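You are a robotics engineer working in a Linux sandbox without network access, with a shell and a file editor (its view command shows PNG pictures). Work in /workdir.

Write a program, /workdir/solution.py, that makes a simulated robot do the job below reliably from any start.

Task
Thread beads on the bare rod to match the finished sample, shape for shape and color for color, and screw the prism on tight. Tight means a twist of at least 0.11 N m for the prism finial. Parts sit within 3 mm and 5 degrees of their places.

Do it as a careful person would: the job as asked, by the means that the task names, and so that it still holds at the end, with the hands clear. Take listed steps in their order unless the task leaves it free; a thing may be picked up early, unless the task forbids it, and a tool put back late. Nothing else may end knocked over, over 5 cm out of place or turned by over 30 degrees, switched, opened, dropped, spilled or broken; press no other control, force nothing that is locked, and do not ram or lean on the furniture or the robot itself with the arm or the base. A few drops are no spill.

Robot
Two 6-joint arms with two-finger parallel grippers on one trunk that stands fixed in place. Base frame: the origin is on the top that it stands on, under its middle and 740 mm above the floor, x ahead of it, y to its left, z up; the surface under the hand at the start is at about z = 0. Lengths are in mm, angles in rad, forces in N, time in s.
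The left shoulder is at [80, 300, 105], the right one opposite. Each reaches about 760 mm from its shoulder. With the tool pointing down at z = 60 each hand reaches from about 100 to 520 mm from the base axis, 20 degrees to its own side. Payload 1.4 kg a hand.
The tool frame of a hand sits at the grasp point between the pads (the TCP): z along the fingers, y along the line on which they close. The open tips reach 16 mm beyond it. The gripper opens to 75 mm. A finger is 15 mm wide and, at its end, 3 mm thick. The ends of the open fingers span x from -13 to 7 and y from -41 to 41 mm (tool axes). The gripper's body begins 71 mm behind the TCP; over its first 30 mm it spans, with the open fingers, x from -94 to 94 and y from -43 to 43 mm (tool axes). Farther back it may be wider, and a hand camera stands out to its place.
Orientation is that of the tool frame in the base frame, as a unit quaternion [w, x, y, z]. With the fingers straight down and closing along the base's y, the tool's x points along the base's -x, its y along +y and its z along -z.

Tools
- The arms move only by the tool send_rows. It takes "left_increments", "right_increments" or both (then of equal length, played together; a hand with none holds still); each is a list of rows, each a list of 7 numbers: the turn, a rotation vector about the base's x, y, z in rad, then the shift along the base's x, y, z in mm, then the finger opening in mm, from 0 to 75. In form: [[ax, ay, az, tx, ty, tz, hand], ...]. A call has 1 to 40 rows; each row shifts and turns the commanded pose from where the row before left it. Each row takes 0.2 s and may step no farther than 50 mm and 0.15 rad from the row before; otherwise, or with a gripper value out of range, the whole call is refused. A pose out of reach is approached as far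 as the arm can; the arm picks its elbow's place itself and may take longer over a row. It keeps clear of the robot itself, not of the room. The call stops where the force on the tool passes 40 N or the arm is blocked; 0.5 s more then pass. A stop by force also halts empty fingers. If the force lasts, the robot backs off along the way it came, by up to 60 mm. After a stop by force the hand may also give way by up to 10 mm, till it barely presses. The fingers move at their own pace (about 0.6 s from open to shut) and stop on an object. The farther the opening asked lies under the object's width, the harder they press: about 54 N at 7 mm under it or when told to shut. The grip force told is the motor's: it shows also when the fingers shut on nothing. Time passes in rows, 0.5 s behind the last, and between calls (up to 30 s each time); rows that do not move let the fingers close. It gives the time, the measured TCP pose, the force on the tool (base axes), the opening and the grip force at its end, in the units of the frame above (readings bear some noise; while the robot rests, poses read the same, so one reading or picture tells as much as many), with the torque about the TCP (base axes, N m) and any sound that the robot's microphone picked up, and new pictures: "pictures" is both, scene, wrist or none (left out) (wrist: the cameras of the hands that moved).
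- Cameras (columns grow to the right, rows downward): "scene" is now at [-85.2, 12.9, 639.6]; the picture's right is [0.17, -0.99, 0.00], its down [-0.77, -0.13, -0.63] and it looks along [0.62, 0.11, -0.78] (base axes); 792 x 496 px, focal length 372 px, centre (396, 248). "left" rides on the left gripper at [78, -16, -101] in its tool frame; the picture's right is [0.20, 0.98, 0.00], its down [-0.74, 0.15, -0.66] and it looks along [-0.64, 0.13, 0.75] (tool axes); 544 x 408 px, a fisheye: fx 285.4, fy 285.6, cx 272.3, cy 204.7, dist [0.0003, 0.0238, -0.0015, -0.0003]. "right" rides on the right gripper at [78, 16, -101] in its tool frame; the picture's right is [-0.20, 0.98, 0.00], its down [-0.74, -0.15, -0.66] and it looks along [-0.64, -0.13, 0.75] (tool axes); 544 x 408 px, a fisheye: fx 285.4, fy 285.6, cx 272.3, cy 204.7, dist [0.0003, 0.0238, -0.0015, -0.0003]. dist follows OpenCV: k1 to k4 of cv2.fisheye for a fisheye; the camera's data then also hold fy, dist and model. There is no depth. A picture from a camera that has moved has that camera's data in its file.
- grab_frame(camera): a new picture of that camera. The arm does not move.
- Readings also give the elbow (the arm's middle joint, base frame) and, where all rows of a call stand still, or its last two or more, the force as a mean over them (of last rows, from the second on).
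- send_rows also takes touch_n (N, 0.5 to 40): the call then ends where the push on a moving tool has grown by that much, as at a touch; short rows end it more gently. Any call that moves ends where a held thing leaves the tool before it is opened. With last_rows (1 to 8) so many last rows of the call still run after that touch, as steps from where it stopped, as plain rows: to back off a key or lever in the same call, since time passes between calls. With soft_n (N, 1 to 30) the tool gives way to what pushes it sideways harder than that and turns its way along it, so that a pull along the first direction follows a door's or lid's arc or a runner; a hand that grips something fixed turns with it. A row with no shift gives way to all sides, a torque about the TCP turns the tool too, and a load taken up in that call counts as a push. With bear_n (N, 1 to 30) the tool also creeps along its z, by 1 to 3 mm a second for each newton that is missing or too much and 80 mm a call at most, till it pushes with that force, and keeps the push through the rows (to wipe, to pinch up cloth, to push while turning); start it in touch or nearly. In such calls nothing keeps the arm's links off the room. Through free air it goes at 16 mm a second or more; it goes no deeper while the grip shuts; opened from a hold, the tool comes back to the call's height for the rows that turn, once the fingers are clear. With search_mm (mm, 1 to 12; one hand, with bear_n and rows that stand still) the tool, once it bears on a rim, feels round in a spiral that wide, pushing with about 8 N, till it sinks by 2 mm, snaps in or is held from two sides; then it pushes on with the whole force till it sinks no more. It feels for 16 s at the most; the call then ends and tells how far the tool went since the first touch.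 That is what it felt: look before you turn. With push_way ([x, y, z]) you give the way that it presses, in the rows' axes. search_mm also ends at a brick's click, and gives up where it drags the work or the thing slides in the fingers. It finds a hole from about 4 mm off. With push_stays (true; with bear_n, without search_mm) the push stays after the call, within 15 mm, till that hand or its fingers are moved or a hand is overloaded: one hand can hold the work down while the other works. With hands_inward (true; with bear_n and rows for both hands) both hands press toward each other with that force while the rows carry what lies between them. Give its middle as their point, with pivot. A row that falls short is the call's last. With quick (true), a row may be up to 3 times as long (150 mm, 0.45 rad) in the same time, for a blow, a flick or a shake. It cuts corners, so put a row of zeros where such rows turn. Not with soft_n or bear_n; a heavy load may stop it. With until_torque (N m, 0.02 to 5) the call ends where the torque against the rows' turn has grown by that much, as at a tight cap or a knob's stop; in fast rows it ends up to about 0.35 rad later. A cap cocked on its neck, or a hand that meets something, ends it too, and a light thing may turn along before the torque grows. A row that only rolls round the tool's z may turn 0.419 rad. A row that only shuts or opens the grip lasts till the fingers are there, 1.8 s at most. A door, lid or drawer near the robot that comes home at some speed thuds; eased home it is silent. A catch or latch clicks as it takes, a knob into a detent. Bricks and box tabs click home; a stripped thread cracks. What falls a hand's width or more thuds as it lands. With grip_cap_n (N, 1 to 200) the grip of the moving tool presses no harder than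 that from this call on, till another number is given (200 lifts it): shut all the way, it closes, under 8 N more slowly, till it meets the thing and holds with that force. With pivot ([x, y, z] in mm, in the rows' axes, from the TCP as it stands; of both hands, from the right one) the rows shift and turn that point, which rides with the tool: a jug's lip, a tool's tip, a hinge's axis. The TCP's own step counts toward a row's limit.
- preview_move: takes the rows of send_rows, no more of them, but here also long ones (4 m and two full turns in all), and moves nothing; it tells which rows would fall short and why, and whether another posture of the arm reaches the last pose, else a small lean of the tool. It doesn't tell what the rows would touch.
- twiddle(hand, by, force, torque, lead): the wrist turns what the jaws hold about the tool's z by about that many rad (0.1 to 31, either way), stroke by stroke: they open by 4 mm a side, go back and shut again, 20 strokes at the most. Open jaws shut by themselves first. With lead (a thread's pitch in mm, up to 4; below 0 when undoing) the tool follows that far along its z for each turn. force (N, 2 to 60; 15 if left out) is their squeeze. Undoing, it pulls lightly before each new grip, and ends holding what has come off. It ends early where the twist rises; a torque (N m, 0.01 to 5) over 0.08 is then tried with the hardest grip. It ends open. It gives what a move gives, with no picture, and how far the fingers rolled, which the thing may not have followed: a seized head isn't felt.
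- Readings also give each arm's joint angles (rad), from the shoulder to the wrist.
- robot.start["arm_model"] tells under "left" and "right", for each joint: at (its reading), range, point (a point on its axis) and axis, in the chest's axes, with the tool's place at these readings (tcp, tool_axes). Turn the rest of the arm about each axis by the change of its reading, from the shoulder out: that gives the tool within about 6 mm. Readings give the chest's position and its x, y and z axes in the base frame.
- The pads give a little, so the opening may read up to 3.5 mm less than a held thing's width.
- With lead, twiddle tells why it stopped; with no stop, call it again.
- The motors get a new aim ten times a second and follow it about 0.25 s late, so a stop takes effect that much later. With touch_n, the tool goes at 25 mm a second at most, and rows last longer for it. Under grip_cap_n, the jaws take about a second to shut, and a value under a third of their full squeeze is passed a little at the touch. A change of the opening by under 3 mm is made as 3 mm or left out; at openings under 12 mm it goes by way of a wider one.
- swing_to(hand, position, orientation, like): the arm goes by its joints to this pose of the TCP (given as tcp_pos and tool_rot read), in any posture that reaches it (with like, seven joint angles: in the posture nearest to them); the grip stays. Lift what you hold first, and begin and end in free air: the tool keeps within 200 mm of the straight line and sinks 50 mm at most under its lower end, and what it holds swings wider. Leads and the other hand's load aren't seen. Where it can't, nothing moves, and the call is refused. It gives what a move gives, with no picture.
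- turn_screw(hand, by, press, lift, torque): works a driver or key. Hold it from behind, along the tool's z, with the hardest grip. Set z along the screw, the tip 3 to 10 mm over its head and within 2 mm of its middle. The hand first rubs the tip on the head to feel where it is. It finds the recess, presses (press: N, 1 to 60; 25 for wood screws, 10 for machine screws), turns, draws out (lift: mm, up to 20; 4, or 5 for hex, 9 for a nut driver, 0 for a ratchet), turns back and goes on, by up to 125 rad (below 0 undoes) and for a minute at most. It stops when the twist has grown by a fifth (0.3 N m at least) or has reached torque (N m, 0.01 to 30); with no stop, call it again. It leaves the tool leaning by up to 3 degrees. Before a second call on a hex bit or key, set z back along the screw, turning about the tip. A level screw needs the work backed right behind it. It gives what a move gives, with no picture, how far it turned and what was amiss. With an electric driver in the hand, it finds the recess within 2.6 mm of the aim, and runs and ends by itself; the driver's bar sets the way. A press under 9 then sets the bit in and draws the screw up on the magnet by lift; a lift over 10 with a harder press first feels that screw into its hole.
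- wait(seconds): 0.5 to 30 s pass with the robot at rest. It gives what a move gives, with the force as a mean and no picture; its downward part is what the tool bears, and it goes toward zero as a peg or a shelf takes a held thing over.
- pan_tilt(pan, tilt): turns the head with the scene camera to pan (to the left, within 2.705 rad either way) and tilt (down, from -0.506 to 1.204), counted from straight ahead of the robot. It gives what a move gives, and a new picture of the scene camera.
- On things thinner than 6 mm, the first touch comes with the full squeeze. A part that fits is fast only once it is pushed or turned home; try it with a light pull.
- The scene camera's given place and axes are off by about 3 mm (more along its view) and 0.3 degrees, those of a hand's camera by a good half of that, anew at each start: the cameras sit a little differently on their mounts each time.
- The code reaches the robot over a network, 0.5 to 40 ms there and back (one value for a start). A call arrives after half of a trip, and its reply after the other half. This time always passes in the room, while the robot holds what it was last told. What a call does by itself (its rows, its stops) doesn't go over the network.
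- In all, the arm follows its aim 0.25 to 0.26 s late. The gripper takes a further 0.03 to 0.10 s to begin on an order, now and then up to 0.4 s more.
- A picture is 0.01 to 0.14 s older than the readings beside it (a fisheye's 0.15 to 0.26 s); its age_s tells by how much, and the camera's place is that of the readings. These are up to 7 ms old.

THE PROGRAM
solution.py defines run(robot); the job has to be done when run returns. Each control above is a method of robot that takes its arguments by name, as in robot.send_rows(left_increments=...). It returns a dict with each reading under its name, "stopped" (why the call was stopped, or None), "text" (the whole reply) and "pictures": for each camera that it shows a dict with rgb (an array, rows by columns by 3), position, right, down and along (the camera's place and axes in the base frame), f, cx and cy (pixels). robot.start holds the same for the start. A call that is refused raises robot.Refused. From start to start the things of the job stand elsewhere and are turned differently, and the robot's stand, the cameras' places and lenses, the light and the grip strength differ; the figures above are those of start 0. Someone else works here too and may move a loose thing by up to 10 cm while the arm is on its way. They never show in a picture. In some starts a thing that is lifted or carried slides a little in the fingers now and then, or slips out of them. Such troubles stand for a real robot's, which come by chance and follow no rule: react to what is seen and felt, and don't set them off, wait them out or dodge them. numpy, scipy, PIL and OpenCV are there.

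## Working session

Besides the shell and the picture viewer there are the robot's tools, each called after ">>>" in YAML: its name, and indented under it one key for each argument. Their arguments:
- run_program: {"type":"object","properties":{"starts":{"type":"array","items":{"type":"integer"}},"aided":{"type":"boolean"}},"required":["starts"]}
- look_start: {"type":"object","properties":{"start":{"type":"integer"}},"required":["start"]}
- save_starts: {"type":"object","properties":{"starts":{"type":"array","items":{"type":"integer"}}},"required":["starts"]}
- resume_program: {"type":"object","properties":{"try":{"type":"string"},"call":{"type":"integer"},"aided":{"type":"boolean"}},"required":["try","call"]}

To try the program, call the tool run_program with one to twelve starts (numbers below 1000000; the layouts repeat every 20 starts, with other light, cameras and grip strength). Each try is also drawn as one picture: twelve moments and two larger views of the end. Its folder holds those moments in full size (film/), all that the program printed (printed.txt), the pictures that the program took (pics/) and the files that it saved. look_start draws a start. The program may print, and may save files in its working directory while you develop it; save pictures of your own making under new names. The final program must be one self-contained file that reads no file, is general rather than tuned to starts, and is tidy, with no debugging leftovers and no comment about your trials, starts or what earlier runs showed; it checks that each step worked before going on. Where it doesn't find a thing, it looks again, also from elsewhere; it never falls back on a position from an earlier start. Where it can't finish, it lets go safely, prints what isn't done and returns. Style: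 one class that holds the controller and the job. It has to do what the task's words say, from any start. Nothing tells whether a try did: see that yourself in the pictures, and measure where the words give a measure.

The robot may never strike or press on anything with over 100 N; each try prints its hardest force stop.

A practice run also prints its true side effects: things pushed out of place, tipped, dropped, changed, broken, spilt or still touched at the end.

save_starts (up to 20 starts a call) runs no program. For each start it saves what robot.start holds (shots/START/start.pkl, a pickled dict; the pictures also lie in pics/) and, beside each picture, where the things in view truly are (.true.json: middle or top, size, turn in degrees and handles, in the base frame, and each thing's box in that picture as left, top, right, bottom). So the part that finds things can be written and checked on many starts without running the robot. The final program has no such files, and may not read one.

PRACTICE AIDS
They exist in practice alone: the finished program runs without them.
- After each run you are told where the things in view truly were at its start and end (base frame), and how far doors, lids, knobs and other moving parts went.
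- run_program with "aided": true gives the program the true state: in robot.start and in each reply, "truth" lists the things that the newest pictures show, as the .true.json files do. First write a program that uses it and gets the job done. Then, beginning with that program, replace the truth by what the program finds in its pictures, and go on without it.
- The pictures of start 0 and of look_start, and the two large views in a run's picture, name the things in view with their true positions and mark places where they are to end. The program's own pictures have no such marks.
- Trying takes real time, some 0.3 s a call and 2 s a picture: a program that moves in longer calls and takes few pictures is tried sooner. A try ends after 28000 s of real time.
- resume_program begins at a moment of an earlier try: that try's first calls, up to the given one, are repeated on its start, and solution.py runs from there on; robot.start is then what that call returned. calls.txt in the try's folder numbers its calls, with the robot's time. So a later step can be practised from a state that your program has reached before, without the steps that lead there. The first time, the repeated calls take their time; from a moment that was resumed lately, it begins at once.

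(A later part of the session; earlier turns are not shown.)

```bash
cd /workdir && cat tmp/mod5.py && cat src/e_calibration.py
```

```text
exec(open('dev/load.py').read())
from scipy.optimize import least_squares
np.set_printoptions(precision=2,linewidth=220)
def step(a,kind,q,p,R,y):
    P,ax,R0=chain(a,q); c=np.exp(y[6]); W=1000*np.exp(y[8])
    J=np.concatenate([np.cross(ax,P[:,6:]-P[:,:6]),ax*W],-1); tw=np.c_[p-P[:,6],W*turn_vector(R@inverse(R0))]
    if 'x' in kind: d=wrap(ideal_joints(a,p,R)-q)
    else: d=(J@np.linalg.solve(inverse(J)@J+('d' in kind)*(15*np.exp(y[7]))**2*np.eye(6),tw[...,None]))[...,0]
    n=int(kind[-1])
    if 'm' in kind: d=d*np.minimum(1,.12/n*c/(np.abs(d).max(1)+1e-9))[:,None]
    if 'n' in kind: d=d*np.minimum(1,.17/n*c/(norm(d)+1e-9))[:,None]
    if 't' in kind: v=np.abs(d).max(1)/(.14/n*c)+1e-9; d=d*(np.tanh(v)/v)[:,None]
    if 'u' in kind: v=norm(d)/(.2/n*c)+1e-9; d=d*(np.tanh(v)/v)[:,None]
    return d
def delta(a,kind,q,y):
    P,ax,R=chain(a,q); T=turn(y[3:6]); p,R=(P[:,6]-a.base)@T.T+a.base+y[:3],T@R; m=q
    for _ in range(int(kind[-1])): m=m+step(a,kind,m,p,R,y)
    return m-q
def pose(a,kind,x,S):
    a.errors=x[:24]; y=x[24:].copy(); q=S[:,:6]; off=x[:6]*('o' in kind)
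    if 'i' in kind:
        y[:6]*=-1; m=q
        for _ in range(4): m=q-delta(a,kind,m+off,y)
    else: m=q+delta(a,kind,q+off,y)
    return eye_pose(a,m,S[:,6])
def fitm(a,kind,D):
    S,W,X,dd=[np.array([d[i] for d in D]) for i in(2,3,4,5)]
    sp=ERROR_SPREAD.copy(); sp[6:9]=.3; sp[9:11]=.001
    sp=np.r_[sp,25,10,10,.01,.02,.01,.5,1,1]; m=np.r_[ERROR_MEAN,np.zeros(len(sp)-24)]
    def res(u):
        p,R=pose(a,kind,m+sp*u,S); return (apply(inverse(R),unit(X-p))-W)/dd[:,None]
    def f(u):
        r=res(u); n=norm(r); return np.r_[(r*(np.sqrt(4*np.log1p(n**2/4))/(n+1e-9))[:,None]).ravel(),u]
    u=np.zeros(len(sp)); u[:6]=a.e0[:6]/sp[:6]; u[24:29]=a.e0[6:11]/sp[24:29]
    u=least_squares(lambda u:np.r_[res(u).ravel(),u],u,max_nfev=8).x
    o=least_squares(f,u,max_nfev=15); return o.cost*2,np.percentile(norm(res(o.x))*dd*285,[50,90]),m+sp*o.x
def data(run,h):
    A,D=pickle.load(open(f'tmp/s_{run}.pkl','rb')); a=A[h]; a.e0=a.errors.copy(); return a,[d for d in D if d[0]==h and d[1]<1400]
if __name__=='__main__':
  for kind in sys.argv[1:]:
    for run,h in [('032_start62','right'),('030_start42','right'),('032_start67','right')]:
        a,D=data(run,h)
        c,r,x=fitm(a,kind,D); print(run[-2:],h[0],len(D),kind.ljust(4),round(c),r,'e',x[:6]/DEG,'s',x[24:27],x[27:30]/DEG,np.exp(x[30:]))
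# ---------------------------------------------------------------- calibration

def camera_pose(camera, state):
    """The true pose of a hand camera for its joint readings and play, or of the scene camera for its given pose."""
    if camera.side == "scene":
        R = turn(state[..., 3:])
        return state[..., :3] + R @ camera.errors[:3], R @ turn(camera.errors[3:])
    return eye_pose(camera, state[..., :6], state[..., 6])


def align(view, things):
    """Turns a roughly known view so that the coloured beads in it fall on the known ones; tells whether they do."""
    pairs = [(way, unit(thing.p - view.p)) for colour, way, width in colour_blobs(view) for thing in things
             if thing.colour == colour and 15 < width * norm(thing.p - view.p) < 45
             and norm(way - unit(thing.p - view.p)) < 0.35]
    if len(pairs) < 3:
        return False
    seen, known = np.swapaxes(pairs, 0, 1)
    first, second = np.triu_indices(len(pairs), 1)

    def frames(ways):
        middle, across = unit(ways[first] + ways[second]), unit(ways[first] - ways[second])
        return np.stack([middle, across, np.cross(middle, across)], -1)

    turns = frames(known) @ inverse(frames(seen))
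    agree = np.exp(-(norm(seen @ inverse(turns) - known) / 0.04) ** 2)
    best = np.argmax(agree.sum(1) + 5 * np.trace(turns, axis1=1, axis2=2))
    if agree[best].sum() < 2.4:
        return False
    view.R = Rotation.align_vectors(known, seen, agree[best])[0].as_matrix() @ view.R
    return True


def calibrate(cameras, things, rounds=4):
    """Adjusts the errors of both arms and the scene camera, and the things' places, to all that was sighted."""
    things = [thing for thing in things if thing.sights]
    edges = np.cumsum([0] + [len(camera.errors) for camera in cameras])
    places = np.reshape([thing.p for thing in things], (-1, 3))
    mean = np.r_[ERROR_MEAN, ERROR_MEAN, np.zeros(6), places[:, :2].ravel()]
    spread = np.r_[ERROR_SPREAD, ERROR_SPREAD, HEAD_ERROR_SPREAD, np.full(2 * len(things), 30)]
    x = np.concatenate([camera.errors for camera in cameras] + [places[:, :2].ravel()])
    groups = [[(i, s.state, s.way, s.offset, s.doubt) for i, thing in enumerate(things) for s in thing.sights.values()
               if s.side == camera.side] for camera in cameras]
    groups = {k: [np.array(column) for column in zip(*group)] for k, group in enumerate(groups) if group}

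    def misses(k, values):
        index, states, ways, offsets, doubts = groups[k]
        cameras[k].errors = values[edges[k]:edges[k + 1]]
        places[:, :2] = values[edges[-1]:].reshape(-1, 2)
        p, R = camera_pose(cameras[k], states)
        return (apply(inverse(R), unit(places[index] + offsets - p)) - ways) / doubts[:, None]

    for left in range(rounds)[::-1]:
        normal, pull = np.eye(len(x)), (mean - x) / spread
        for k, (index, *_) in groups.items():
            miss, J = misses(k, x), np.zeros((len(index), 3, len(x)))
            for j in range(edges[k], edges[k + 1]):
                J[..., j] = (misses(k, x + 1e-4 * spread * (np.arange(len(x)) == j)) - miss) / 1e-4
            for axis in (0, 1):
                nudge = np.r_[np.zeros(edges[-1]), np.tile(np.eye(2)[axis], len(things))]
                columns = edges[-1] + 2 * index + axis
                J[np.arange(len(index)), :, columns] = (misses(k, x + 1e-4 * spread * nudge) - miss) / 1e-4
            weight = np.repeat(1 / (1 + (norm(miss) / 2 ** max(1, left)) ** 2), 3)
            J = J.reshape(-1, len(x))
            normal += J.T * weight @ J
            pull -= J.T @ (weight * miss.ravel())
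        x = x + spread * np.linalg.solve(normal, pull)
    for k in groups:
        misses(k, x)
    for thing, p in zip(things, places):
        thing.p = p
```

```bash
cd /workdir && cat src/f_job.py
```

```text
# ---------------------------------------------------------------- the job

HEAD_POLE = [block((0, 0), 25, 60), block((0, 0), 90, 46), block((-35, 0), 250, 35), block((-130, 0), 560, 45)]
UNSEEN_SIDES = [block((300, y + 200 * np.sign(y)), 280, 0, 0, (900, 200)) for y in (WORK_LOW[1], WORK_HIGH[1])]
RAISED_POSTURE = np.array([0, -0.2, 1.4, 0.8, 0, 0])
PAD = np.array([0.0, 0.0, 7.0])
TIP_CORNERS = np.array([[7, 0, 16], [-2, 0, 16]])
MOST_LEAD = np.array([0.06, 0.06, 0.06, 9, 9, 12])
LIFT, HOVER, CLEAR = 60, 10, 28
BODY_ZONE = 200
ENTERING_FORCE, HOLDING_FORCE = 3, 20
SEATING_TWIST, TIGHT_TWIST, AIMED_TWIST = 0.07, 0.135, 0.18


def make_thing(kind, colour, p, R=np.eye(3)):
    """A bead, the prism or a stand, with what each picture told of its place, its shape and its hole."""
    return SimpleNamespace(kind=kind, colour=colour, shape=None, p=p, R=R, sights={}, fits={}, holes={}, scores={},
                           examined=[], faith=0)


def length_of(thing):
    return 2 * PRISM_HALF if thing.kind == "prism" else SHAPES[thing.shape].height


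def extent(thing, way):
    vertices = np.vstack([NUT, GLASS]) if thing.kind == "prism" else SHAPES[thing.shape].vertices
    return np.ptp(way @ thing.R @ vertices.T, axis=-1)


def lying(thing):
    return abs(thing.R[2, 2]) < 0.95


def hole_of(bead):
    """The way that a bead's hole runs by all its sightings, and how sure that is."""
    evidence = sum(bead.holes.values(), 0.25 * (HOLE_POSES[:, 2, 2] > 0.99))
    return HOLE_POSES[np.argmax(evidence), :, 2], evidence.max()


def steepness(view, p):
    return unit(view.p - p)[2]


def name_of(thing):
    return "the prism" if thing.colour == "brass" else f"the {thing.shape} {thing.colour} bead"


def make_load(thing, p, R):
    """A thing as it sits in a tool that takes it at this pose, and how often to try it on the rod in that grip."""
    axes, by_nut = R.T @ thing.R, thing.kind == "prism" and (p + R @ PAD - thing.p) @ thing.R[:, 2] < NUT_MIDDLE / 2
    if thing.kind == "bead" and lying(thing) and axes[0, 2] > 0:
        axes = axes * [1, -1, -1]
    return SimpleNamespace(thing=thing, p=(thing.p - p) @ R, R=axes, rest_axes=axes,
                           lean=np.arctan2(-R[2, 0], -R[2, 2]), size=PRISM_HALF if thing.kind == "prism" else 17,
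                           width=22 if by_nut else extent(thing, R[:, 1]),
                           tries=0 if by_nut or abs(axes[1, 2]) > 0.1 else 2)


def raised(p, R, height):
    """The tool pose on the way up from this one, which runs between straight up and straight back."""
    return p + np.asarray(height)[..., None] * unit(UP - R[..., 2]), R


def pose_on_rod(load, heading, tip, gap):
    """The tool pose that holds the load upright, its lower end this far over the rod's tip; high up it draws back."""
    axis = load.R[:, 2]
    R = attitude(heading, np.arctan2(-axis[0], -axis[2]))
    R = turn(np.cross(R @ axis, UP)) @ R
    back = np.maximum(gap - HOVER, 0)[..., None] * 1.5 * yawed(heading)[..., 0]
    return tip + np.multiply.outer(gap + length_of(load.thing) / 2, UP) - back - R @ load.p, R


def pose_on_prism(middle, heading, lean):
    R = attitude(heading, lean)
    return middle + 5 * UP - 4 * R[..., 2], R


class BeadThreader:
    def __init__(self, robot):
        self.robot = robot
        self.arms = [make_arm(robot.start, side) for side in ("left", "right")]
        self.head = SimpleNamespace(side="scene", errors=np.zeros(6))
        self.random = np.random.default_rng(0)
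        self.reply = self.rod = self.sample = None
        self.loose, self.former, self.walls, self.clutter, self.pattern, self.stack = [], [], [], [], [], []
        self.occupied = (CELLS[..., 0] > 72) & (self.from_body(CELLS) > 150)
        self.troubles = RuntimeError, robot.Refused
        self.combed, self.twists = False, [0.0]
        self.read(robot.start)

    # ------------------------------------------------------------ moving

    def read(self, reply):
        self.reply = reply
        for arm in self.arms:
            q = read_joints(arm, reply)
            arm.play = np.clip(arm.play - (q[0] - arm.q[0]), -BACKLASH, BACKLASH)
            arm.q, arm.width = q, reply[arm.side + "_gripper_width"]
            arm.p, arm.R = true_pose(arm, q, arm.play)

    def other(self, arm):
        return self.arms[arm is self.arms[0]]

    def send(self, arm, postures):
        """Sends a row for each posture and tells whether all of them ran freely."""
        points, _, axes = chain(arm, np.reshape(postures, (-1, 6)))
        rows = []
        for p, R in zip(points[:, 6], axes):
            before, arm.aim, arm.command = arm.command, (p, R), (p + arm.lead[3:], turn(arm.lead[:3]) @ R)
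            step = difference(arm.command, before)
            parts = 1 + int(max(norm(step[:3]) / 0.149, norm(step[3:]) / 49))
            rows += [np.r_[step / parts, arm.opening].tolist()] * parts
        for first in range(0, len(rows), 40):
            self.read(self.robot.send_rows(**{arm.side + "_increments": rows[first:first + 40]}))
            cut_short = self.reply["stopped"] or "out of reach" in self.reply["text"]
            if cut_short:
                self.rebase(arm)
            if arm.load is not None and (arm.width < 0.4 * arm.load.width or "left the tool" in self.reply["text"]):
                lost, arm.load = arm.load.thing, None
                raise RuntimeError(f"{name_of(lost)} left the fingers")
            if cut_short:
                return False
        return "leant on" not in self.reply["text"]

    def trim(self, arm, shift_gain, turn_gain=0.0):
        """Makes the next rows take up a share of what the soft joints trail their command by."""
        trail = difference(arm.aim, tool_reading(self.reply, arm.side))
        arm.lead = np.clip(arm.lead + np.r_[turn_gain * trail[:3], shift_gain * trail[3:]], -MOST_LEAD, MOST_LEAD)

    def rebase(self, arm):
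        """Counts the rows from where the hand stands, as the robot does after a call that it has cut short."""
        arm.aim = arm.command = tool_reading(self.reply, arm.side)

    def follow(self, arm, postures, pace):
        """Runs through closely spaced postures at up to pace mm a row, easing in and out."""
        points, _, R = chain(arm, postures)
        turned = np.maximum(norm(turn_vector(R[1:] @ inverse(R[:-1]))), np.abs(np.diff(postures, axis=0)).max(1))
        along = np.r_[0, np.cumsum(np.maximum(norm(np.diff(points[:, 6], axis=0)), 300 * turned) + 1e-6)]
        count = int(np.ceil(along[-1] / pace)) + 3
        steps = np.minimum(np.minimum(np.arange(count) + 1, count - np.arange(count)), 4)
        return self.send(arm, interpolate(np.cumsum(steps) / steps.sum() * along[-1], along, postures))

    def glide(self, arm, p, R, pace=20):
        share = np.linspace(0, 1, 12)[:, None]
        postures = solve(arm, arm.p + share * (p - arm.p), turn(share * turn_vector(R @ arm.R.T)) @ arm.R)
        return self.follow(arm, np.clip(postures, arm.low - 0.03, arm.high + 0.03), pace)

    def settle(self, arm, p, R, tolerance, tries=5):
        for _ in range(tries):
            if norm((p - arm.p) * [1, 1, 0.6]) < tolerance:
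                break
            self.trim(arm, 0.8, 0.3)
            self.send(arm, solve(arm, p, R))
        return norm(p - arm.p)

    def travel(self, arm, goal):
        for _ in range(5):
            if (np.abs(difference(arm.command, tool_reading(self.reply, arm.side))) > 0.8 * MOST_LEAD).any():
                self.rebase(arm)
            if norm((goal - arm.q) * JOINT_LEVERS) < 25:
                return
            path = find_path(arm, goal, self.room(arm), self.random)
            if path is None:
                break
            arm.lead *= 0.5
            self.trim(arm, 0.3, 0.3)
            self.follow(arm, np.vstack([joint_line(a, b) for a, b in zip(path, path[1:])]), 40)
            if self.reply["stopped"] or ("leant on" in self.reply["text"] and goal is not arm.parked):
                break
        arm.failed.append(goal)
        raise RuntimeError(f"the {arm.side} arm found no free way")

    def park(self, *arms):
        for arm in arms:
            self.travel(arm, arm.parked)

    def grip(self, arm, opening, force=200):
        arm.opening = float(opening)
        self.read(self.robot.send_rows(**{arm.side + "_increments": [[0] * 6 + [arm.opening]]}, grip_cap_n=force))

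    # ------------------------------------------------------------ the room as it is known

    def stack_top(self):
        return SEAT + sum(length_of(piece) - BEDDING for piece in self.stack)

    def rod_tip(self):
        return self.rod.p * LEVEL + ROD_TOP * UP

    def from_body(self, p):
        """How far a place is from the nearest of the robot's three feet."""
        return np.min([norm((p - foot) * LEVEL) for foot in (0, *(arm.base for arm in self.arms))], axis=0)

    def room(self, mover=None, without=None, parked=False, foot_top=FOOT_TOP):
        blocks = HEAD_POLE + UNSEEN_SIDES + self.walls + self.clutter
        for thing in self.loose:
            if thing is not without:
                half = (PRISM_HALF - PRISM_RADIUS, 0) if thing.kind == "prism" else (0, 0)
                blocks.append(block(thing.p, thing.p[2] + extent(thing, UP) / 2, 17, bearing(thing.R[:, 2]), half))
        for stand in filter(None, (self.rod, self.sample)):
            blocks.append(block(stand.p, foot_top, 0, bearing(stand.R[:, 0]), (FOOT_HALF, FOOT_HALF)))
            if stand is not without:
                top = SAMPLE_TOP if stand is self.sample else self.stack_top()
                blocks += [block(stand.p, top, 17), block(stand.p, ROD_TOP, 3)]
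        balls = [arm_balls(arm, arm.parked if parked else arm.q, arm.width) for arm in self.arms if arm is not mover]
        return SimpleNamespace(blocks=blocks, balls=np.vstack(balls))

    def floor_at(self, p):
        on_foot = any(np.abs((p - stand.p) @ stand.R)[:2].max() < FOOT_HALF for stand in (self.rod, self.sample))
        return FOOT_TOP if on_foot else 0

    def retire(self, thing):
        """Keeps the sightings of a thing that leaves its place, for they still tell about the cameras."""
        if len(thing.sights) > 1:
            self.former.append(SimpleNamespace(p=thing.p, sights=thing.sights))
        thing.sights = {}

    def forget(self, thing):
        self.retire(thing)
        self.loose = [other for other in self.loose if other is not thing]

    # ------------------------------------------------------------ seeing

    def look(self, *cameras):
        self.read(self.robot.wait(seconds=0.5))
        views = []
        for camera in cameras:
            view = make_view(self.robot.grab_frame(camera=camera.side)["pictures"][camera.side])
            scene = camera is self.head
            view.camera, view.key = camera, "scene" if scene else (camera.side, self.reply["t"])
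            view.state = np.r_[view.p, turn_vector(view.R)] if scene else np.r_[camera.q, camera.play]
            self.place_view(view)
            views.append(view)
        return views

    def place_view(self, view):
        view.p, view.R = camera_pose(view.camera, view.state)
        view.jaws = [(arm.p + sign * (arm.width / 2 + 1) * arm.R[:, 1], arm.R * [1, sign, 1])
                     for arm in self.arms for sign in (1, -1)]

    def adjust(self, view):
        calibrate(self.arms + [self.head], [self.rod, self.sample] + self.loose + self.former)
        self.read(self.reply)
        self.place_view(view)

    def in_sight(self, view, p, thing=None):
        return (in_frame(view, p, 18 * view.f[0] / norm(p - view.p)) and not behind_fingers(view, p[None])[0]
                and not hidden(view.p, p, self.room(without=thing)))

    def note(self, view, thing, seen, offset=0 * UP, blur=1.0):
        doubt = blur * np.hypot(0.35 / view.f[0], 0.4 / norm(seen - view.p))
        thing.sights[view.key, round(offset[2])] = SimpleNamespace(
            side=view.camera.side, state=view.state, way=unit(seen - view.p) @ view.R, offset=offset, doubt=doubt)

    def follow_up(self, view, thing, seen):
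        """Takes a thing that shows clearly beside its known place as moved."""
        if norm(np.cross(unit(seen - view.p), thing.p - view.p)) > 4 or not thing.sights:
            self.retire(thing)
            thing.p = landing(view, seen - view.p, thing.p[2])
            thing.fits, thing.holes, thing.examined = {}, {}, []

    def fit_loose(self, view, thing, reach):
        """How each shape that the thing may have fits near its known place, and the best of these fits."""
        if thing.kind == "prism":
            found = fit_prism(view, thing.p + NUT_MIDDLE * thing.R[:, 2], reach)
            return {"prism": found}, found
        base, (hole, evidence) = thing.p * LEVEL + self.floor_at(thing.p) * UP, hole_of(thing)
        for axes in ([hole], [hole, *yawed(np.arange(0, 180, 15) * DEG)[:, 0]]):
            fits = {shape: fit_loose_bead(view, thing.colour, base, shape, axes, reach)
                    for shape in shapes_of(thing.colour)}
            best = max(fits.values(), key=lambda found: found.score)
            if evidence > 0.6 or best.match > (0.75 if thing.colour in HUES else 0.9):
                break
        return fits, best

    def sight_loose(self, view, thing, reach, needed, trusted=True):
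        """Seeks a bead or the prism near its known place and notes where, in what shape and how turned it shows."""
        fits, found = self.fit_loose(view, thing, reach)
        if found.match < needed * (0.55 if thing.kind == "prism" else 1):
            return False
        before = hole_of(thing)[0]
        if trusted:
            self.follow_up(view, thing, found.p)
        if thing.kind == "bead" and thing.colour in HUES:
            thing.holes[view.key] = hole_depths(view, found.p, 22 if found is fits["cube"] else 27)
            if abs(rest_poses("round", hole_of(thing)[0])[0, :, 2] @ rest_poses("round", before)[0, :, 2]) < 0.99:
                thing.fits = {}
                fits, found = self.fit_loose(view, thing, reach)
        thing.fits[view.key] = (view.f[0] / norm(thing.p - view.p) * found.match) ** 3, fits
        weights, all_fits = zip(*thing.fits.values())
        thing.scores = {shape: np.average([f[shape].score for f in all_fits], weights=weights) for shape in fits}
        thing.shape = max(fits, key=thing.scores.get)
        thing.R = all_fits[np.argmax(weights)][thing.shape].R
        thing.p = thing.p * LEVEL + (self.floor_at(thing.p) + extent(thing, UP) / 2) * UP
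        self.note(view, thing, found.p, blur=4 if lying(thing) else 0.9 / found.match)
        return True

    def sight_stand(self, view, stand):
        """Notes where a stand's foot and its bare tip show."""
        foot = fit([view], [(FOOT_FACE, "white")], stand.p, stand.R, [3, 3, 3, 0, 0, 0.1], 6)
        if self.in_sight(view, stand.p, stand) and steepness(view, stand.p) > 0.25 and foot.match > 0.5:
            if view.camera is self.head:
                self.follow_up(view, stand, foot.p)
                stand.R = foot.R
            self.note(view, stand, foot.p)
        bare = stand is self.rod and self.stack_top() < ROD_TOP - 30
        if bare and view.camera is not self.head and self.in_sight(view, self.rod_tip(), stand):
            tip = fit([view], [rod_part(25)], self.rod_tip(), stand.R, [3, 3, 3, 0, 0, 0], 6)
            if tip.match > 0.55:
                self.note(view, stand, tip.p, self.rod_tip() - stand.p, 1.5)

    def taken(self, p):
        return any(norm(p - thing.p) < (18 if thing.kind == "bead" else 30)
                   for thing in [self.rod, self.sample] + self.loose)

    def candidates(self, view):
        """Things that may show in a picture and are not yet known."""
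        spots = []
        for colour, way, width in colour_blobs(view, self.loose):
            p = landing(view, way, 13 + self.floor_at(landing(view, way, 13 + FOOT_TOP)))
            if 11 < width * norm(p - view.p) < (28 if colour == "brass" else 42):
                spots.append((colour, p))
        for colour, p in spots + list(disc_spots(view)):
            inside = (WORK_LOW < p[:2]).all() and (p[:2] < WORK_HIGH).all()
            if inside and not self.taken(p) and steepness(view, p) > 0.45 and self.in_sight(view, p):
                kind, middle = ("prism", p - NUT_MIDDLE * UP) if colour == "brass" else ("bead", p)
                yield make_thing(kind, colour, middle)

    def survey(self, view):
        """Brings what is known of the room, the arms and the cameras up to date with a picture."""
        self.clutter = []
        for stand in (self.rod, self.sample):
            self.sight_stand(view, stand)
        for thing in self.loose:
            if self.in_sight(view, thing.p, thing) and (view.camera is self.head or norm(thing.p - view.p) < 520):
                steep = steepness(view, thing.p) > 0.35
                seen = self.sight_loose(view, thing, 7, 0.55, trusted=steep)
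                thing.faith = min(thing.faith + steep * (1 if seen else -1), 2)
                if thing.faith < 0:
                    self.forget(thing)
        self.adjust(view)
        for thing in self.candidates(view):
            if (self.sight_loose(view, thing, 8, 0.7) and not self.taken(thing.p)
                    and convincing(view, thing.colour, thing.shape, thing.fits[view.key][1][thing.shape])):
                self.loose.append(thing)
        for thing in self.loose:
            if list(thing.fits) == [view.key]:
                self.occupied &= norm(CELLS - thing.p) > 45
        if view.camera is self.head:
            mark_clutter(view, self.room(), self.occupied)
        self.clutter = clutter_blocks(self.occupied)

    def find_stands(self, view):
        """Finds the sample and the rod where they are not yet known, or no longer stand."""
        feet = find_feet(view)
        if self.sample is None or self.rod is None:
            for foot in feet[::-1]:
                if foot.bare:
                    self.rod = make_thing("stand", None, foot.p, foot.R)
                elif foot.beaded:
                    self.sample = make_thing("stand", None, foot.p, foot.R)
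        else:
            feet = [foot for foot in feet if foot.match > 0.65]
            apart = np.array([[norm(foot.p - stand.p) for foot in feet] for stand in (self.rod, self.sample)])
            for i, j in zip(*linear_sum_assignment(np.minimum(apart, 150))):
                if apart[i, j] < 150:
                    stand = (self.rod, self.sample)[i]
                    self.follow_up(view, stand, feet[j].p)
                    stand.R = feet[j].R
        return self.sample is not None and self.rod is not None

    def overview(self):
        """Surveys the whole table from the head, with the arms out of the way."""
        self.park(*self.arms)
        for pan in (0, 0.4, -0.4):
            if norm(np.subtract(self.reply["head pan, tilt"], [pan, 0.98])) > 0.02:
                self.read(self.robot.pan_tilt(pan=pan, tilt=0.98))
            view, = self.look(self.head)
            if pan == 0:
                self.walls = [block((find_wall(view) + 165, 0), 2000, 0, 0, (200, 2000))]
            if self.find_stands(view):
                self.survey(view)
                return view
        raise RuntimeError("the rod or the sample is nowhere to be seen")

    def vantages(self, arm, target, distances, elevations, margin, subject=None, roll=0.0):
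        """Free postures from which the hand's camera has a point in clear sight, and the camera's place in each."""
        uniform = self.random.uniform
        for count, aside in ((1200, 0), (4000, 0.7)):
            heading = bearing(target - arm.base) + (1.5 + aside) * uniform(-1, 1, count)
            down = uniform(*elevations, count) * DEG
            way = attitude(heading, np.pi / 2 - down)[..., 2]
            eyes = target - uniform(*distances, (count, 1)) * way
            R = attitude(heading + uniform(-aside, aside, count), uniform(58 - 25 * aside, 75, count) * DEG - down)
            R = turn(way * uniform(-roll, roll, (count, 1))) @ R
            q, local = solve(arm, eyes - R @ arm.eye, R), apply(inverse(R @ arm.eye_axes), way)
            fine = (slack(arm, q) > 0.05) & (np.abs(local[:, 0]) < 0.68) & (np.abs(local[:, 1] + 0.34) < 0.24)
            q, eyes = q[fine], eyes[fine]
            good = (clearance(arm, q, self.room(arm), 75) > margin) & ~hidden(eyes, target, self.room(arm, subject))
            if good.sum() > 5:
                break
        return q[good], eyes[good]

    def look_from(self, arm, q, opening=75):
        arm.opening = float(opening)
        self.travel(arm, q)
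        return self.look(arm)[0]

    def learn_arm(self, arm):
        """Learns an arm's errors by looking at the beads and the rod from postures that differ widely."""
        self.park(*self.arms)
        visited, aligned = [], 0
        for _ in range(14):
            beads = np.array([thing.p for thing in self.loose if thing.colour in HUES])
            if aligned < 5:
                target = beads[self.random.choice(len(beads), 4 if aligned else 30)].mean(0)
                q, _ = self.vantages(arm, target, (230, 420), (35, 80), 35 if aligned > 1 else 60, roll=0.2 * aligned)
            else:
                q, _ = self.vantages(arm, self.rod_tip(), (170, 300), (15, 45), 25, self.rod)
            if not len(q):
                continue
            eyes, axes = eye_pose(arm, q)
            local = unit(beads - eyes[:, None]) @ axes
            shown = ((local[..., 2] > 0.72) & (-0.5 < local[..., 1]) & (local[..., 1] < -0.1)).sum(1)
            novelty = np.min([norm(q - earlier) for earlier in visited], axis=0) if visited else 0
            visited.append(q[np.argmax(np.minimum(shown, 5) + 0.1 * shown + aligned * novelty)])
            view = self.look_from(arm, visited[-1])
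            if aligned < 5:
                if not align(view, self.loose):
                    continue
                for thing in self.loose:
                    if thing.kind == "bead" and self.in_sight(view, thing.p, thing):
                        self.sight_loose(view, thing, 12, 0.6, trusted=False)
                self.adjust(view)
            self.survey(view)
            if aligned in (3, 5):
                self.survey(*self.look(self.head))
            aligned += 1
            if aligned == 8:
                break
        if aligned < 3:
            raise RuntimeError(f"the {arm.side} hand's camera did not recognise the beads")

    def side_views(self, arm, stand):
        """Pictures of a stand's column from the side, at three heights."""
        views = []
        for height in (60, 140, 220):
            target = stand.p * LEVEL + height * UP
            q, eyes = self.vantages(arm, target, (170, 380), (0, 25), 25, stand)
            if len(q):
                views.append(self.look_from(arm, q[np.argmin(norm(eyes - target) + 1.5 * (eyes - target)[:, 2])]))
                self.survey(views[-1])
        return views

    def study(self):
        """Finds the things, calibrates the arms and reads the sample."""
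        for arm in self.arms:
            self.glide(arm, *true_pose(arm, RAISED_POSTURE), 30)
        self.persist(3, self.overview)
        if sum(thing.colour in HUES for thing in self.loose) < 3:
            raise RuntimeError("the beads are nowhere to be seen")
        for arm in self.arms:
            self.persist(3, self.learn_arm, arm)
            self.persist(3, self.overview)
        self.persist(3, self.read_sample)

    def read_sample(self):
        views = []
        for _ in range(3):
            for arm in self.arms:
                views += self.side_views(arm, self.sample)
                self.park(arm)
            for view in views:
                view.p, view.R = camera_pose(view.camera, view.state)
            self.pattern = views and read_stack(views, self.sample.p)
            if self.pattern:
                print("The sample, from the bottom:", ", ".join(f"{bead.shape} {bead.colour}" for bead in self.pattern))
                return
        raise RuntimeError("the sample could not be read")
```

```bash
cd /workdir && sed -n 1,300p src/g_handling.py
```

```text
    # ------------------------------------------------------------ choosing and planning

    def wanted(self):
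        """The loose thing that goes on the rod next, or None if none is known."""
        slots = self.pattern[len(self.stack):]
        if not slots:
            prisms = [thing for thing in self.loose if thing.kind == "prism"]
            return max(prisms, key=lambda thing: thing.faith + thing.scores["prism"], default=None)
        slots = [slot for slot in slots if slot.colour == slots[0].colour]
        beads = [thing for thing in self.loose if thing.colour == slots[0].colour]
        misfit = np.full((len(slots), len(beads) + len(slots)), 0.15 if self.combed else 0.03)
        for i, slot in enumerate(slots):
            for k, bead in enumerate(beads):
                common = max(slot.scores[shape] + bead.scores[shape] for shape in bead.scores)
                misfit[i, k] = slot.scores[slot.shape] + 0.99 * bead.scores[bead.shape] - common - 0.002 * bead.faith
        choice = linear_sum_assignment(misfit)[1][0]
        return beads[choice] if choice < len(beads) else None

    def look_at(self, thing):
        """Looks at a loose thing from close by, and from a new side."""
        options = []
        for arm in self.arms:
            q, eyes = self.vantages(arm, thing.p, (160, 320), (30, 60), 25, thing)
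            apart = np.subtract.outer(bearing(eyes - thing.p), thing.examined)
            novelty = (np.abs(np.sin(apart)) + 0.5 * np.abs(np.sin(apart / 2))).min(1, initial=1.4)
            merit = novelty - norm(eyes - thing.p) / 400 - unit(eyes - thing.p)[:, 2]
            options += zip(merit, [arm] * len(q), q, bearing(eyes - thing.p))
        if options:
            _, arm, q, side = max(options, key=lambda option: option[0])
            thing.examined.append(side)
            self.park(self.other(arm))
            self.survey(self.look_from(arm, q))

    def examine(self, bead):
        """Looks at a coloured bead till its shape and the way of its hole are plain."""
        for _ in range(6):
            plain = hole_of(bead)[1] > 0.9 and any(weight > 0.5 for weight, _ in bead.fits.values())
            if plain or len(bead.examined) >= 5 or not any(bead is thing for thing in self.loose):
                return
            self.look_at(bead)

    def seek(self):
        """The thing that goes on next; the hands' cameras comb the table if the head does not see it."""
        colours = [slot.colour for slot in self.pattern[len(self.stack):][:1] if slot.colour in HUES]
        spots = [stand.p * LEVEL + 100 * unit(stand.p * LEVEL) + 13 * UP for stand in (self.rod, self.sample)]
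        spots += [np.array([x, y, 13.0]) for x in (330, 540, 120) for y in (120, -120, 370, -370)]
        for spot in spots:
            for arm in sorted(self.arms, key=lambda arm: norm(arm.base - spot)):
                for bead in self.loose:
                    if bead.colour in colours:
                        self.examine(bead)
                if self.combed or self.wanted() is not None:
                    return self.wanted()
                self.park(self.other(arm))
                q, eyes = self.vantages(arm, spot, (220, 420), (35, 85), 30)
                if len(q):
                    self.survey(self.look_from(arm, q[np.argmax(unit(eyes - spot)[:, 2])]))
        self.combed = True
        return self.seek()

    def rod_heading(self, arm, load):
        """The best heading at which this arm can put its load on the rod, and its merit (-inf if there is none)."""
        headings = bearing(self.rod.p - arm.base) + np.arange(-70, 71, 5) * DEG
        gaps = np.array([[-10 if load.thing.kind == "prism" else -50], [HOVER], [CLEAR]])
        q = solve(arm, *pose_on_rod(load, headings, self.rod_tip(), gaps))
        free, gap = slack(arm, q).min(0), clearance(arm, q, self.room(arm, self.rod, parked=True), 50).min(0)
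        across = np.abs(np.sin(headings - bearing(self.rod.p - self.other(arm).base)))
        merit = np.where((free > 0.01) & (gap > 12), 10 * np.minimum(free, 0.2) + np.minimum(gap, 40) / 20 + across
                         - 0.7 * np.abs(q[1, :, 4]), -np.inf)
        return headings[np.argmax(merit)], merit.max()

    def over_table(self, arm, p, R, room, opening):
        """For tool poses at the table: the postures above them, and their merit (-inf where the way is barred)."""
        q = solve(arm, *raised(p, R, [[0], [LIFT / 2], [LIFT]]))
        free, gap = slack(arm, q).min(0), np.full(len(p), -1.0)
        gap[free > 0.01] = clearance(arm, q[:, free > 0.01], room, opening, tips_down=True).min(0)
        failures = sum(np.exp(-norm(q[2] - posture) / 0.7) for posture in arm.failed)
        return q[2], np.where(gap > 0, 10 * np.minimum(free, 0.15) + 1.5 * np.sqrt(np.clip(gap, 0, 18))
                              - 0.7 * np.abs(q[0, :, 4]) - 0.3 * np.abs(q[0, :, 5]) - 5 * failures, -np.inf)

    def grasps(self, arm, thing, room):
        """The ways in which an arm can take a thing, best first."""
        if lying(thing):
            headings = bearing(thing.R[:, 2]) + np.arange(0, 360, 180 if thing.kind == "prism" else 90) * DEG
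            leans = np.arange(-45, 46, 7.5)
        else:
            sides = SHAPES[thing.shape].sides
            headings = bearing(thing.R[:, 0]) + (np.arange(sides) + 0.5) * 2 * np.pi / sides
            leans = np.array([-30, -15, 0, 15, 30, 34, 38, 42, 45, 47])
        offsets = [0, NUT_MIDDLE - 2] if thing.kind == "prism" else [0]
        heading, lean, offset = combinations(headings, leans * DEG, offsets)
        R = attitude(heading, lean)
        p = thing.p + np.outer(offset, thing.R[:, 2]) - R @ PAD
        p[:, 2] = np.maximum(p[:, 2], thing.p[2] - extent(thing, UP) / 2 + 1.5 - (R @ TIP_CORNERS.T)[:, 2].min(1))
        opening = extent(thing, R[..., 1]).max() + 15
        above, merit = self.over_table(arm, p, R, room, opening)
        merit += 2 * np.exp(-norm((above - arm.q) * JOINT_LEVERS) / 40) - lying(thing) * np.abs(lean + 0.4) + offset / 6
        return [SimpleNamespace(arm=arm, p=p[i], R=R[i], above=above[i], merit=merit[i], opening=opening,
                                load=make_load(thing, p[i], R[i])) for i in np.argsort(-merit) if merit[i] > -np.inf]

    def permitted(self, grasp):
        """Whether the robot, which keeps clear of itself, would take the hand all the way down to a grasp."""
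        if self.from_body(grasp.p) > BODY_ZONE:
            return True
        arm = grasp.arm
        for q in solve(arm, *raised(grasp.p, grasp.R, [0, LIFT / 2, LIFT])):
            points, _, axes = chain(arm, np.linspace(arm.q, q, 5)[1:])
            poses = [arm.command, *zip(points[:, 6], axes)]
            rows = [np.r_[difference(b, a), min(75, grasp.opening + 6)].tolist() for a, b in zip(poses, poses[1:])]
            if "last pose" in self.robot.preview_move(**{arm.side + "_increments": rows})["text"]:
                return False
        return True

    def direct_grasp(self, thing, known_as):
        """The best grasp with which a thing can go straight to the rod, or None."""
        options = []
        for arm in self.arms:
            at_rod = {}
            for grasp in self.grasps(arm, thing, self.room(arm, known_as, parked=True)):
                key = tuple(np.round(grasp.load.R[:, 2], 2))
                if key not in at_rod:
                    at_rod[key] = self.rod_heading(arm, grasp.load)[1] if grasp.load.tries else -np.inf
                grasp.merit += at_rod[key]
                if grasp.merit > -np.inf:
                    options.append(grasp)
        return next(filter(self.permitted, sorted(options, key=lambda grasp: -grasp.merit)), None)

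    def handy_place(self, arm, load):
        """A free place to put a load down, if possible one from which it can go straight to the rod."""
        room = self.room(arm, load.thing, parked=True)
        spots = self.random.uniform([130, -330, 0], [480, 330, 0], (4000, 3))
        space = np.minimum(block_gaps(spots, room.blocks), 70) * (self.from_body(spots) > BODY_ZONE)
        spots, space = spots[space > 40][:500] + extent(load.thing, UP) / 2 * UP, space[space > 40][:500]
        R = attitude(bearing(spots - arm.base) + self.random.uniform(-2, 2, len(spots)), load.lean)
        p = spots - R @ load.p
        above, merit = self.over_table(arm, p, R, room, load.width + 15)
        merit, places = merit + space / 15, []
        for i in self.random.permutation(np.argsort(-merit)[:min(120, np.isfinite(merit).sum())])[:40]:
            moved = make_thing(load.thing.kind, load.thing.colour, spots[i], R[i] @ load.rest_axes)
            moved.shape, moved.scores = load.thing.shape, load.thing.scores
            then = self.direct_grasp(moved, load.thing)
            places.append(SimpleNamespace(p=p[i], R=R[i], above=above[i], thing=moved, useful=then is not None,
                                          merit=merit[i] + (then.merit if then else -10)))
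            if sum(place.useful for place in places) == 8:
                break
        return max(places, key=lambda place: place.merit, default=None)

    def plan_grasp(self, thing):
        """The grasp that takes a thing to the rod or, where none does so well, to a handier place; or None."""
        best = self.direct_grasp(thing, thing)
        if best is not None and best.merit > 6.5:
            return best
        for arm in self.arms:
            grasp = next(filter(self.permitted, self.grasps(arm, thing, self.room(arm, thing, parked=True))), None)
            if grasp:
                place = self.handy_place(arm, grasp.load)
                grasp.merit -= 0 if place and place.useful else 20
                if place and (best is None or grasp.merit > best.merit):
                    best, grasp.load.tries = grasp, 0
        return best

    # ------------------------------------------------------------ taking and putting down

    def approach(self):
        """Brings a hand over the next thing and makes sure of it from close by; gives the grasp."""
        for attempt in range(8):
            thing = self.seek()
            if thing is None:
                break
            grasp = self.plan_grasp(thing)
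            if grasp is None:
                self.look_at(thing)
                raise RuntimeError(f"no hand can get at {name_of(thing)}")
            arm, posture = grasp.arm, grasp.above
            self.park(self.other(arm))
            view = self.look_from(arm, posture, grasp.opening)
            self.survey(view)
            if view.key not in thing.fits and not self.sight_loose(view, thing, 14, 0.5):
                self.forget(thing)
                self.overview()
            elif (self.seek() if attempt < 4 else self.wanted()) is thing:
                grasp = self.plan_grasp(thing)
                if grasp and grasp.arm is arm and norm((grasp.above - arm.q) * JOINT_LEVERS) < 90:
                    return grasp
                if attempt in (2, 3):
                    arm.failed.append(posture)
        raise RuntimeError("the next piece was not found")

    def take(self, grasp):
        arm, thing = grasp.arm, grasp.load.thing
        arm.opening = float(grasp.opening)
        self.travel(arm, grasp.above)
        for height, tolerance in ((32, 2), (6, 1.5), (0, 0.9)):
            p, R = raised(grasp.p, grasp.R, height)
            if not self.glide(arm, p, R, 10) or norm(arm.p - p) > 9 or self.settle(arm, p, R, tolerance, 3) > 5:
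                break
        else:
            self.grip(arm, 0, 40)
            if -7 < arm.width - grasp.load.width < 5:
                self.forget(thing)
                arm.load = grasp.load
                arm.load.p = (thing.p - arm.p) @ arm.R * [1, 0, 1]
            else:
                self.grip(arm, grasp.opening)
        self.glide(arm, *raised(grasp.p, grasp.R, LIFT))
        if arm.load is None:
            arm.failed.append(grasp.above)
            raise RuntimeError(f"the fingers did not get hold of {name_of(thing)}")
        return arm

    def put_down(self, arm):
        load, arm.load = arm.load, None
        place = self.handy_place(arm, load)
        arm.load = load
        if place is None:
            raise RuntimeError(f"there is no free place for {name_of(load.thing)}")
        self.travel(arm, place.above)
        self.glide(arm, place.p + 10 * UP, place.R)
        self.settle(arm, place.p + 10 * UP, place.R, 2, 3)
        self.glide(arm, place.p - 2 * UP, place.R, 3)
        arm.load = None
        self.grip(arm, load.width + 15)
        self.loose.append(place.thing)
        self.glide(arm, *raised(place.p, place.R, LIFT))

    # ------------------------------------------------------------ threading

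    def watch_from_side(self, holder):
        """Brings the other hand's camera to where it sees the rod's tip across the holder's line of sight."""
        arm, tip = self.other(holder), self.rod_tip()
        q, eyes = self.vantages(arm, tip, (170, 400), (2, 18), 25, self.rod)
        if not len(q):
            raise RuntimeError("there is no place to watch the rod from")
        along = unit((eyes - tip) * LEVEL) @ unit((eye_pose(holder, holder.q)[0] - tip) * LEVEL)
        arm.opening = 75.0
        self.travel(arm, q[np.argmin(norm(eyes - tip) + 300 * (along - 0.15) ** 2)])

    def measure_rod(self, views, tip):
        """Finds the rod's tip in the hands' pictures, and shifts the views to agree on it."""
        free = ROD_TOP - self.stack_top() - 1
        parts = [rod_part(min(free, length)) for length in (12, 45)]
        if free < 20:
            top = self.stack[-1]
            parts = [(SHAPES[top.shape].vertices @ top.R.T + (top.p[2] - ROD_TOP) * UP, top.colour)]
        rod = fit(views, parts, tip * LEVEL + ROD_TOP * UP, np.eye(3), [4, 4, 0, 0.004, 0.004, 0.1], 10)
        rod = fit(views, parts, rod.p, rod.R, [3, 3, 2, 0.004, 0.004, 0.1], 2)
        for view in views:
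            single = fit([view], parts, rod.p, rod.R, [1, 1, 2, 0, 0, 0], 2)
            if single.match < 0.3:
                raise RuntimeError("the rod is not where it stood")
            view.shift = rod.p - single.p
            view.p = view.p + view.shift
        return rod.p if free >= 20 else fit(views, [(rod_part(free)[0], None)], rod.p, rod.R, [0.7, 0.7, 0, 0, 0, 0]).p

    def measure_load(self, arm, views, reach):
        """Finds how the load sits in the fingers, and gives the middle of its lower end."""
        load, thing = arm.load, arm.load.thing
        vertices = NUT if thing.kind == "prism" else SHAPES[thing.shape].vertices
        part = vertices, thing.colour if thing.colour in HUES else None
        found = fit(views, [part], arm.p + arm.R @ load.p, arm.R @ load.R, [3, 3, 3, 0.015, 0.015, 0.05], reach)
        if found.match < 0.25:
            raise RuntimeError(f"{name_of(thing)} does not show in the fingers")
        load.p, load.R = (found.p - arm.p) @ arm.R, arm.R.T @ found.R
        return found.p - found.R[:, 2] * length_of(thing) / 2

    def enter(self, arm, heading, tip, depth):
        """Lowers the load till it is this deep over the tip; where it sticks in its mouth, pushes straight down."""
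        p, R = pose_on_rod(arm.load, heading, tip, 0)
        self.glide(arm, p + 2.5 * UP, R, 3)
        self.settle(arm, p + 2.5 * UP, R, 0.6, 6)
        sunk, entered, push = -2, -2, np.zeros(3)
        while entered < depth and sunk - entered < 14 - 8 * abs(R[2, 2]) and push[2] > -ENTERING_FORCE:
            if entered > 0.8 and sunk - entered > 3:
                push += 0.4 * LEVEL * np.clip(self.reply[arm.side + "_force"], -2, 2) - 0.5 * UP
            else:
                sunk += 2
                self.trim(arm, 0.8 * LEVEL * (push[2] == 0))
            self.send(arm, 2 * [pressing(arm, solve(arm, p - sunk * UP, R), push)])
            entered = p[2] - arm.p[2]
        self.send(arm, solve(arm, p - (entered + 2) * UP, R))

    def slip_on(self, arm, heading, tip):
        """Steers the load onto the rod by both hands' cameras; gives the rod's tip."""
        load, cameras = arm.load, (arm, self.other(arm))
        prism = load.thing.kind == "prism"
        for _ in range(6):
            views = self.look(*cameras)
            tip = self.measure_rod(views, tip)
            self.measure_load(arm, views, 8)
            self.enter(arm, heading, tip, 5.5 if prism else 7)
            after = self.look(*cameras)
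            for view, earlier in zip(after, views):
                view.p = view.p + earlier.shift
            try:
                tip = self.measure_rod(after, tip) if prism else tip
                end = self.measure_load(arm, after, 5) - tip
            except RuntimeError:
                end = np.zeros(3)
            if norm(end[:2]) < 3.5 and end[2] < (-2.5 if prism else -4.5):
```

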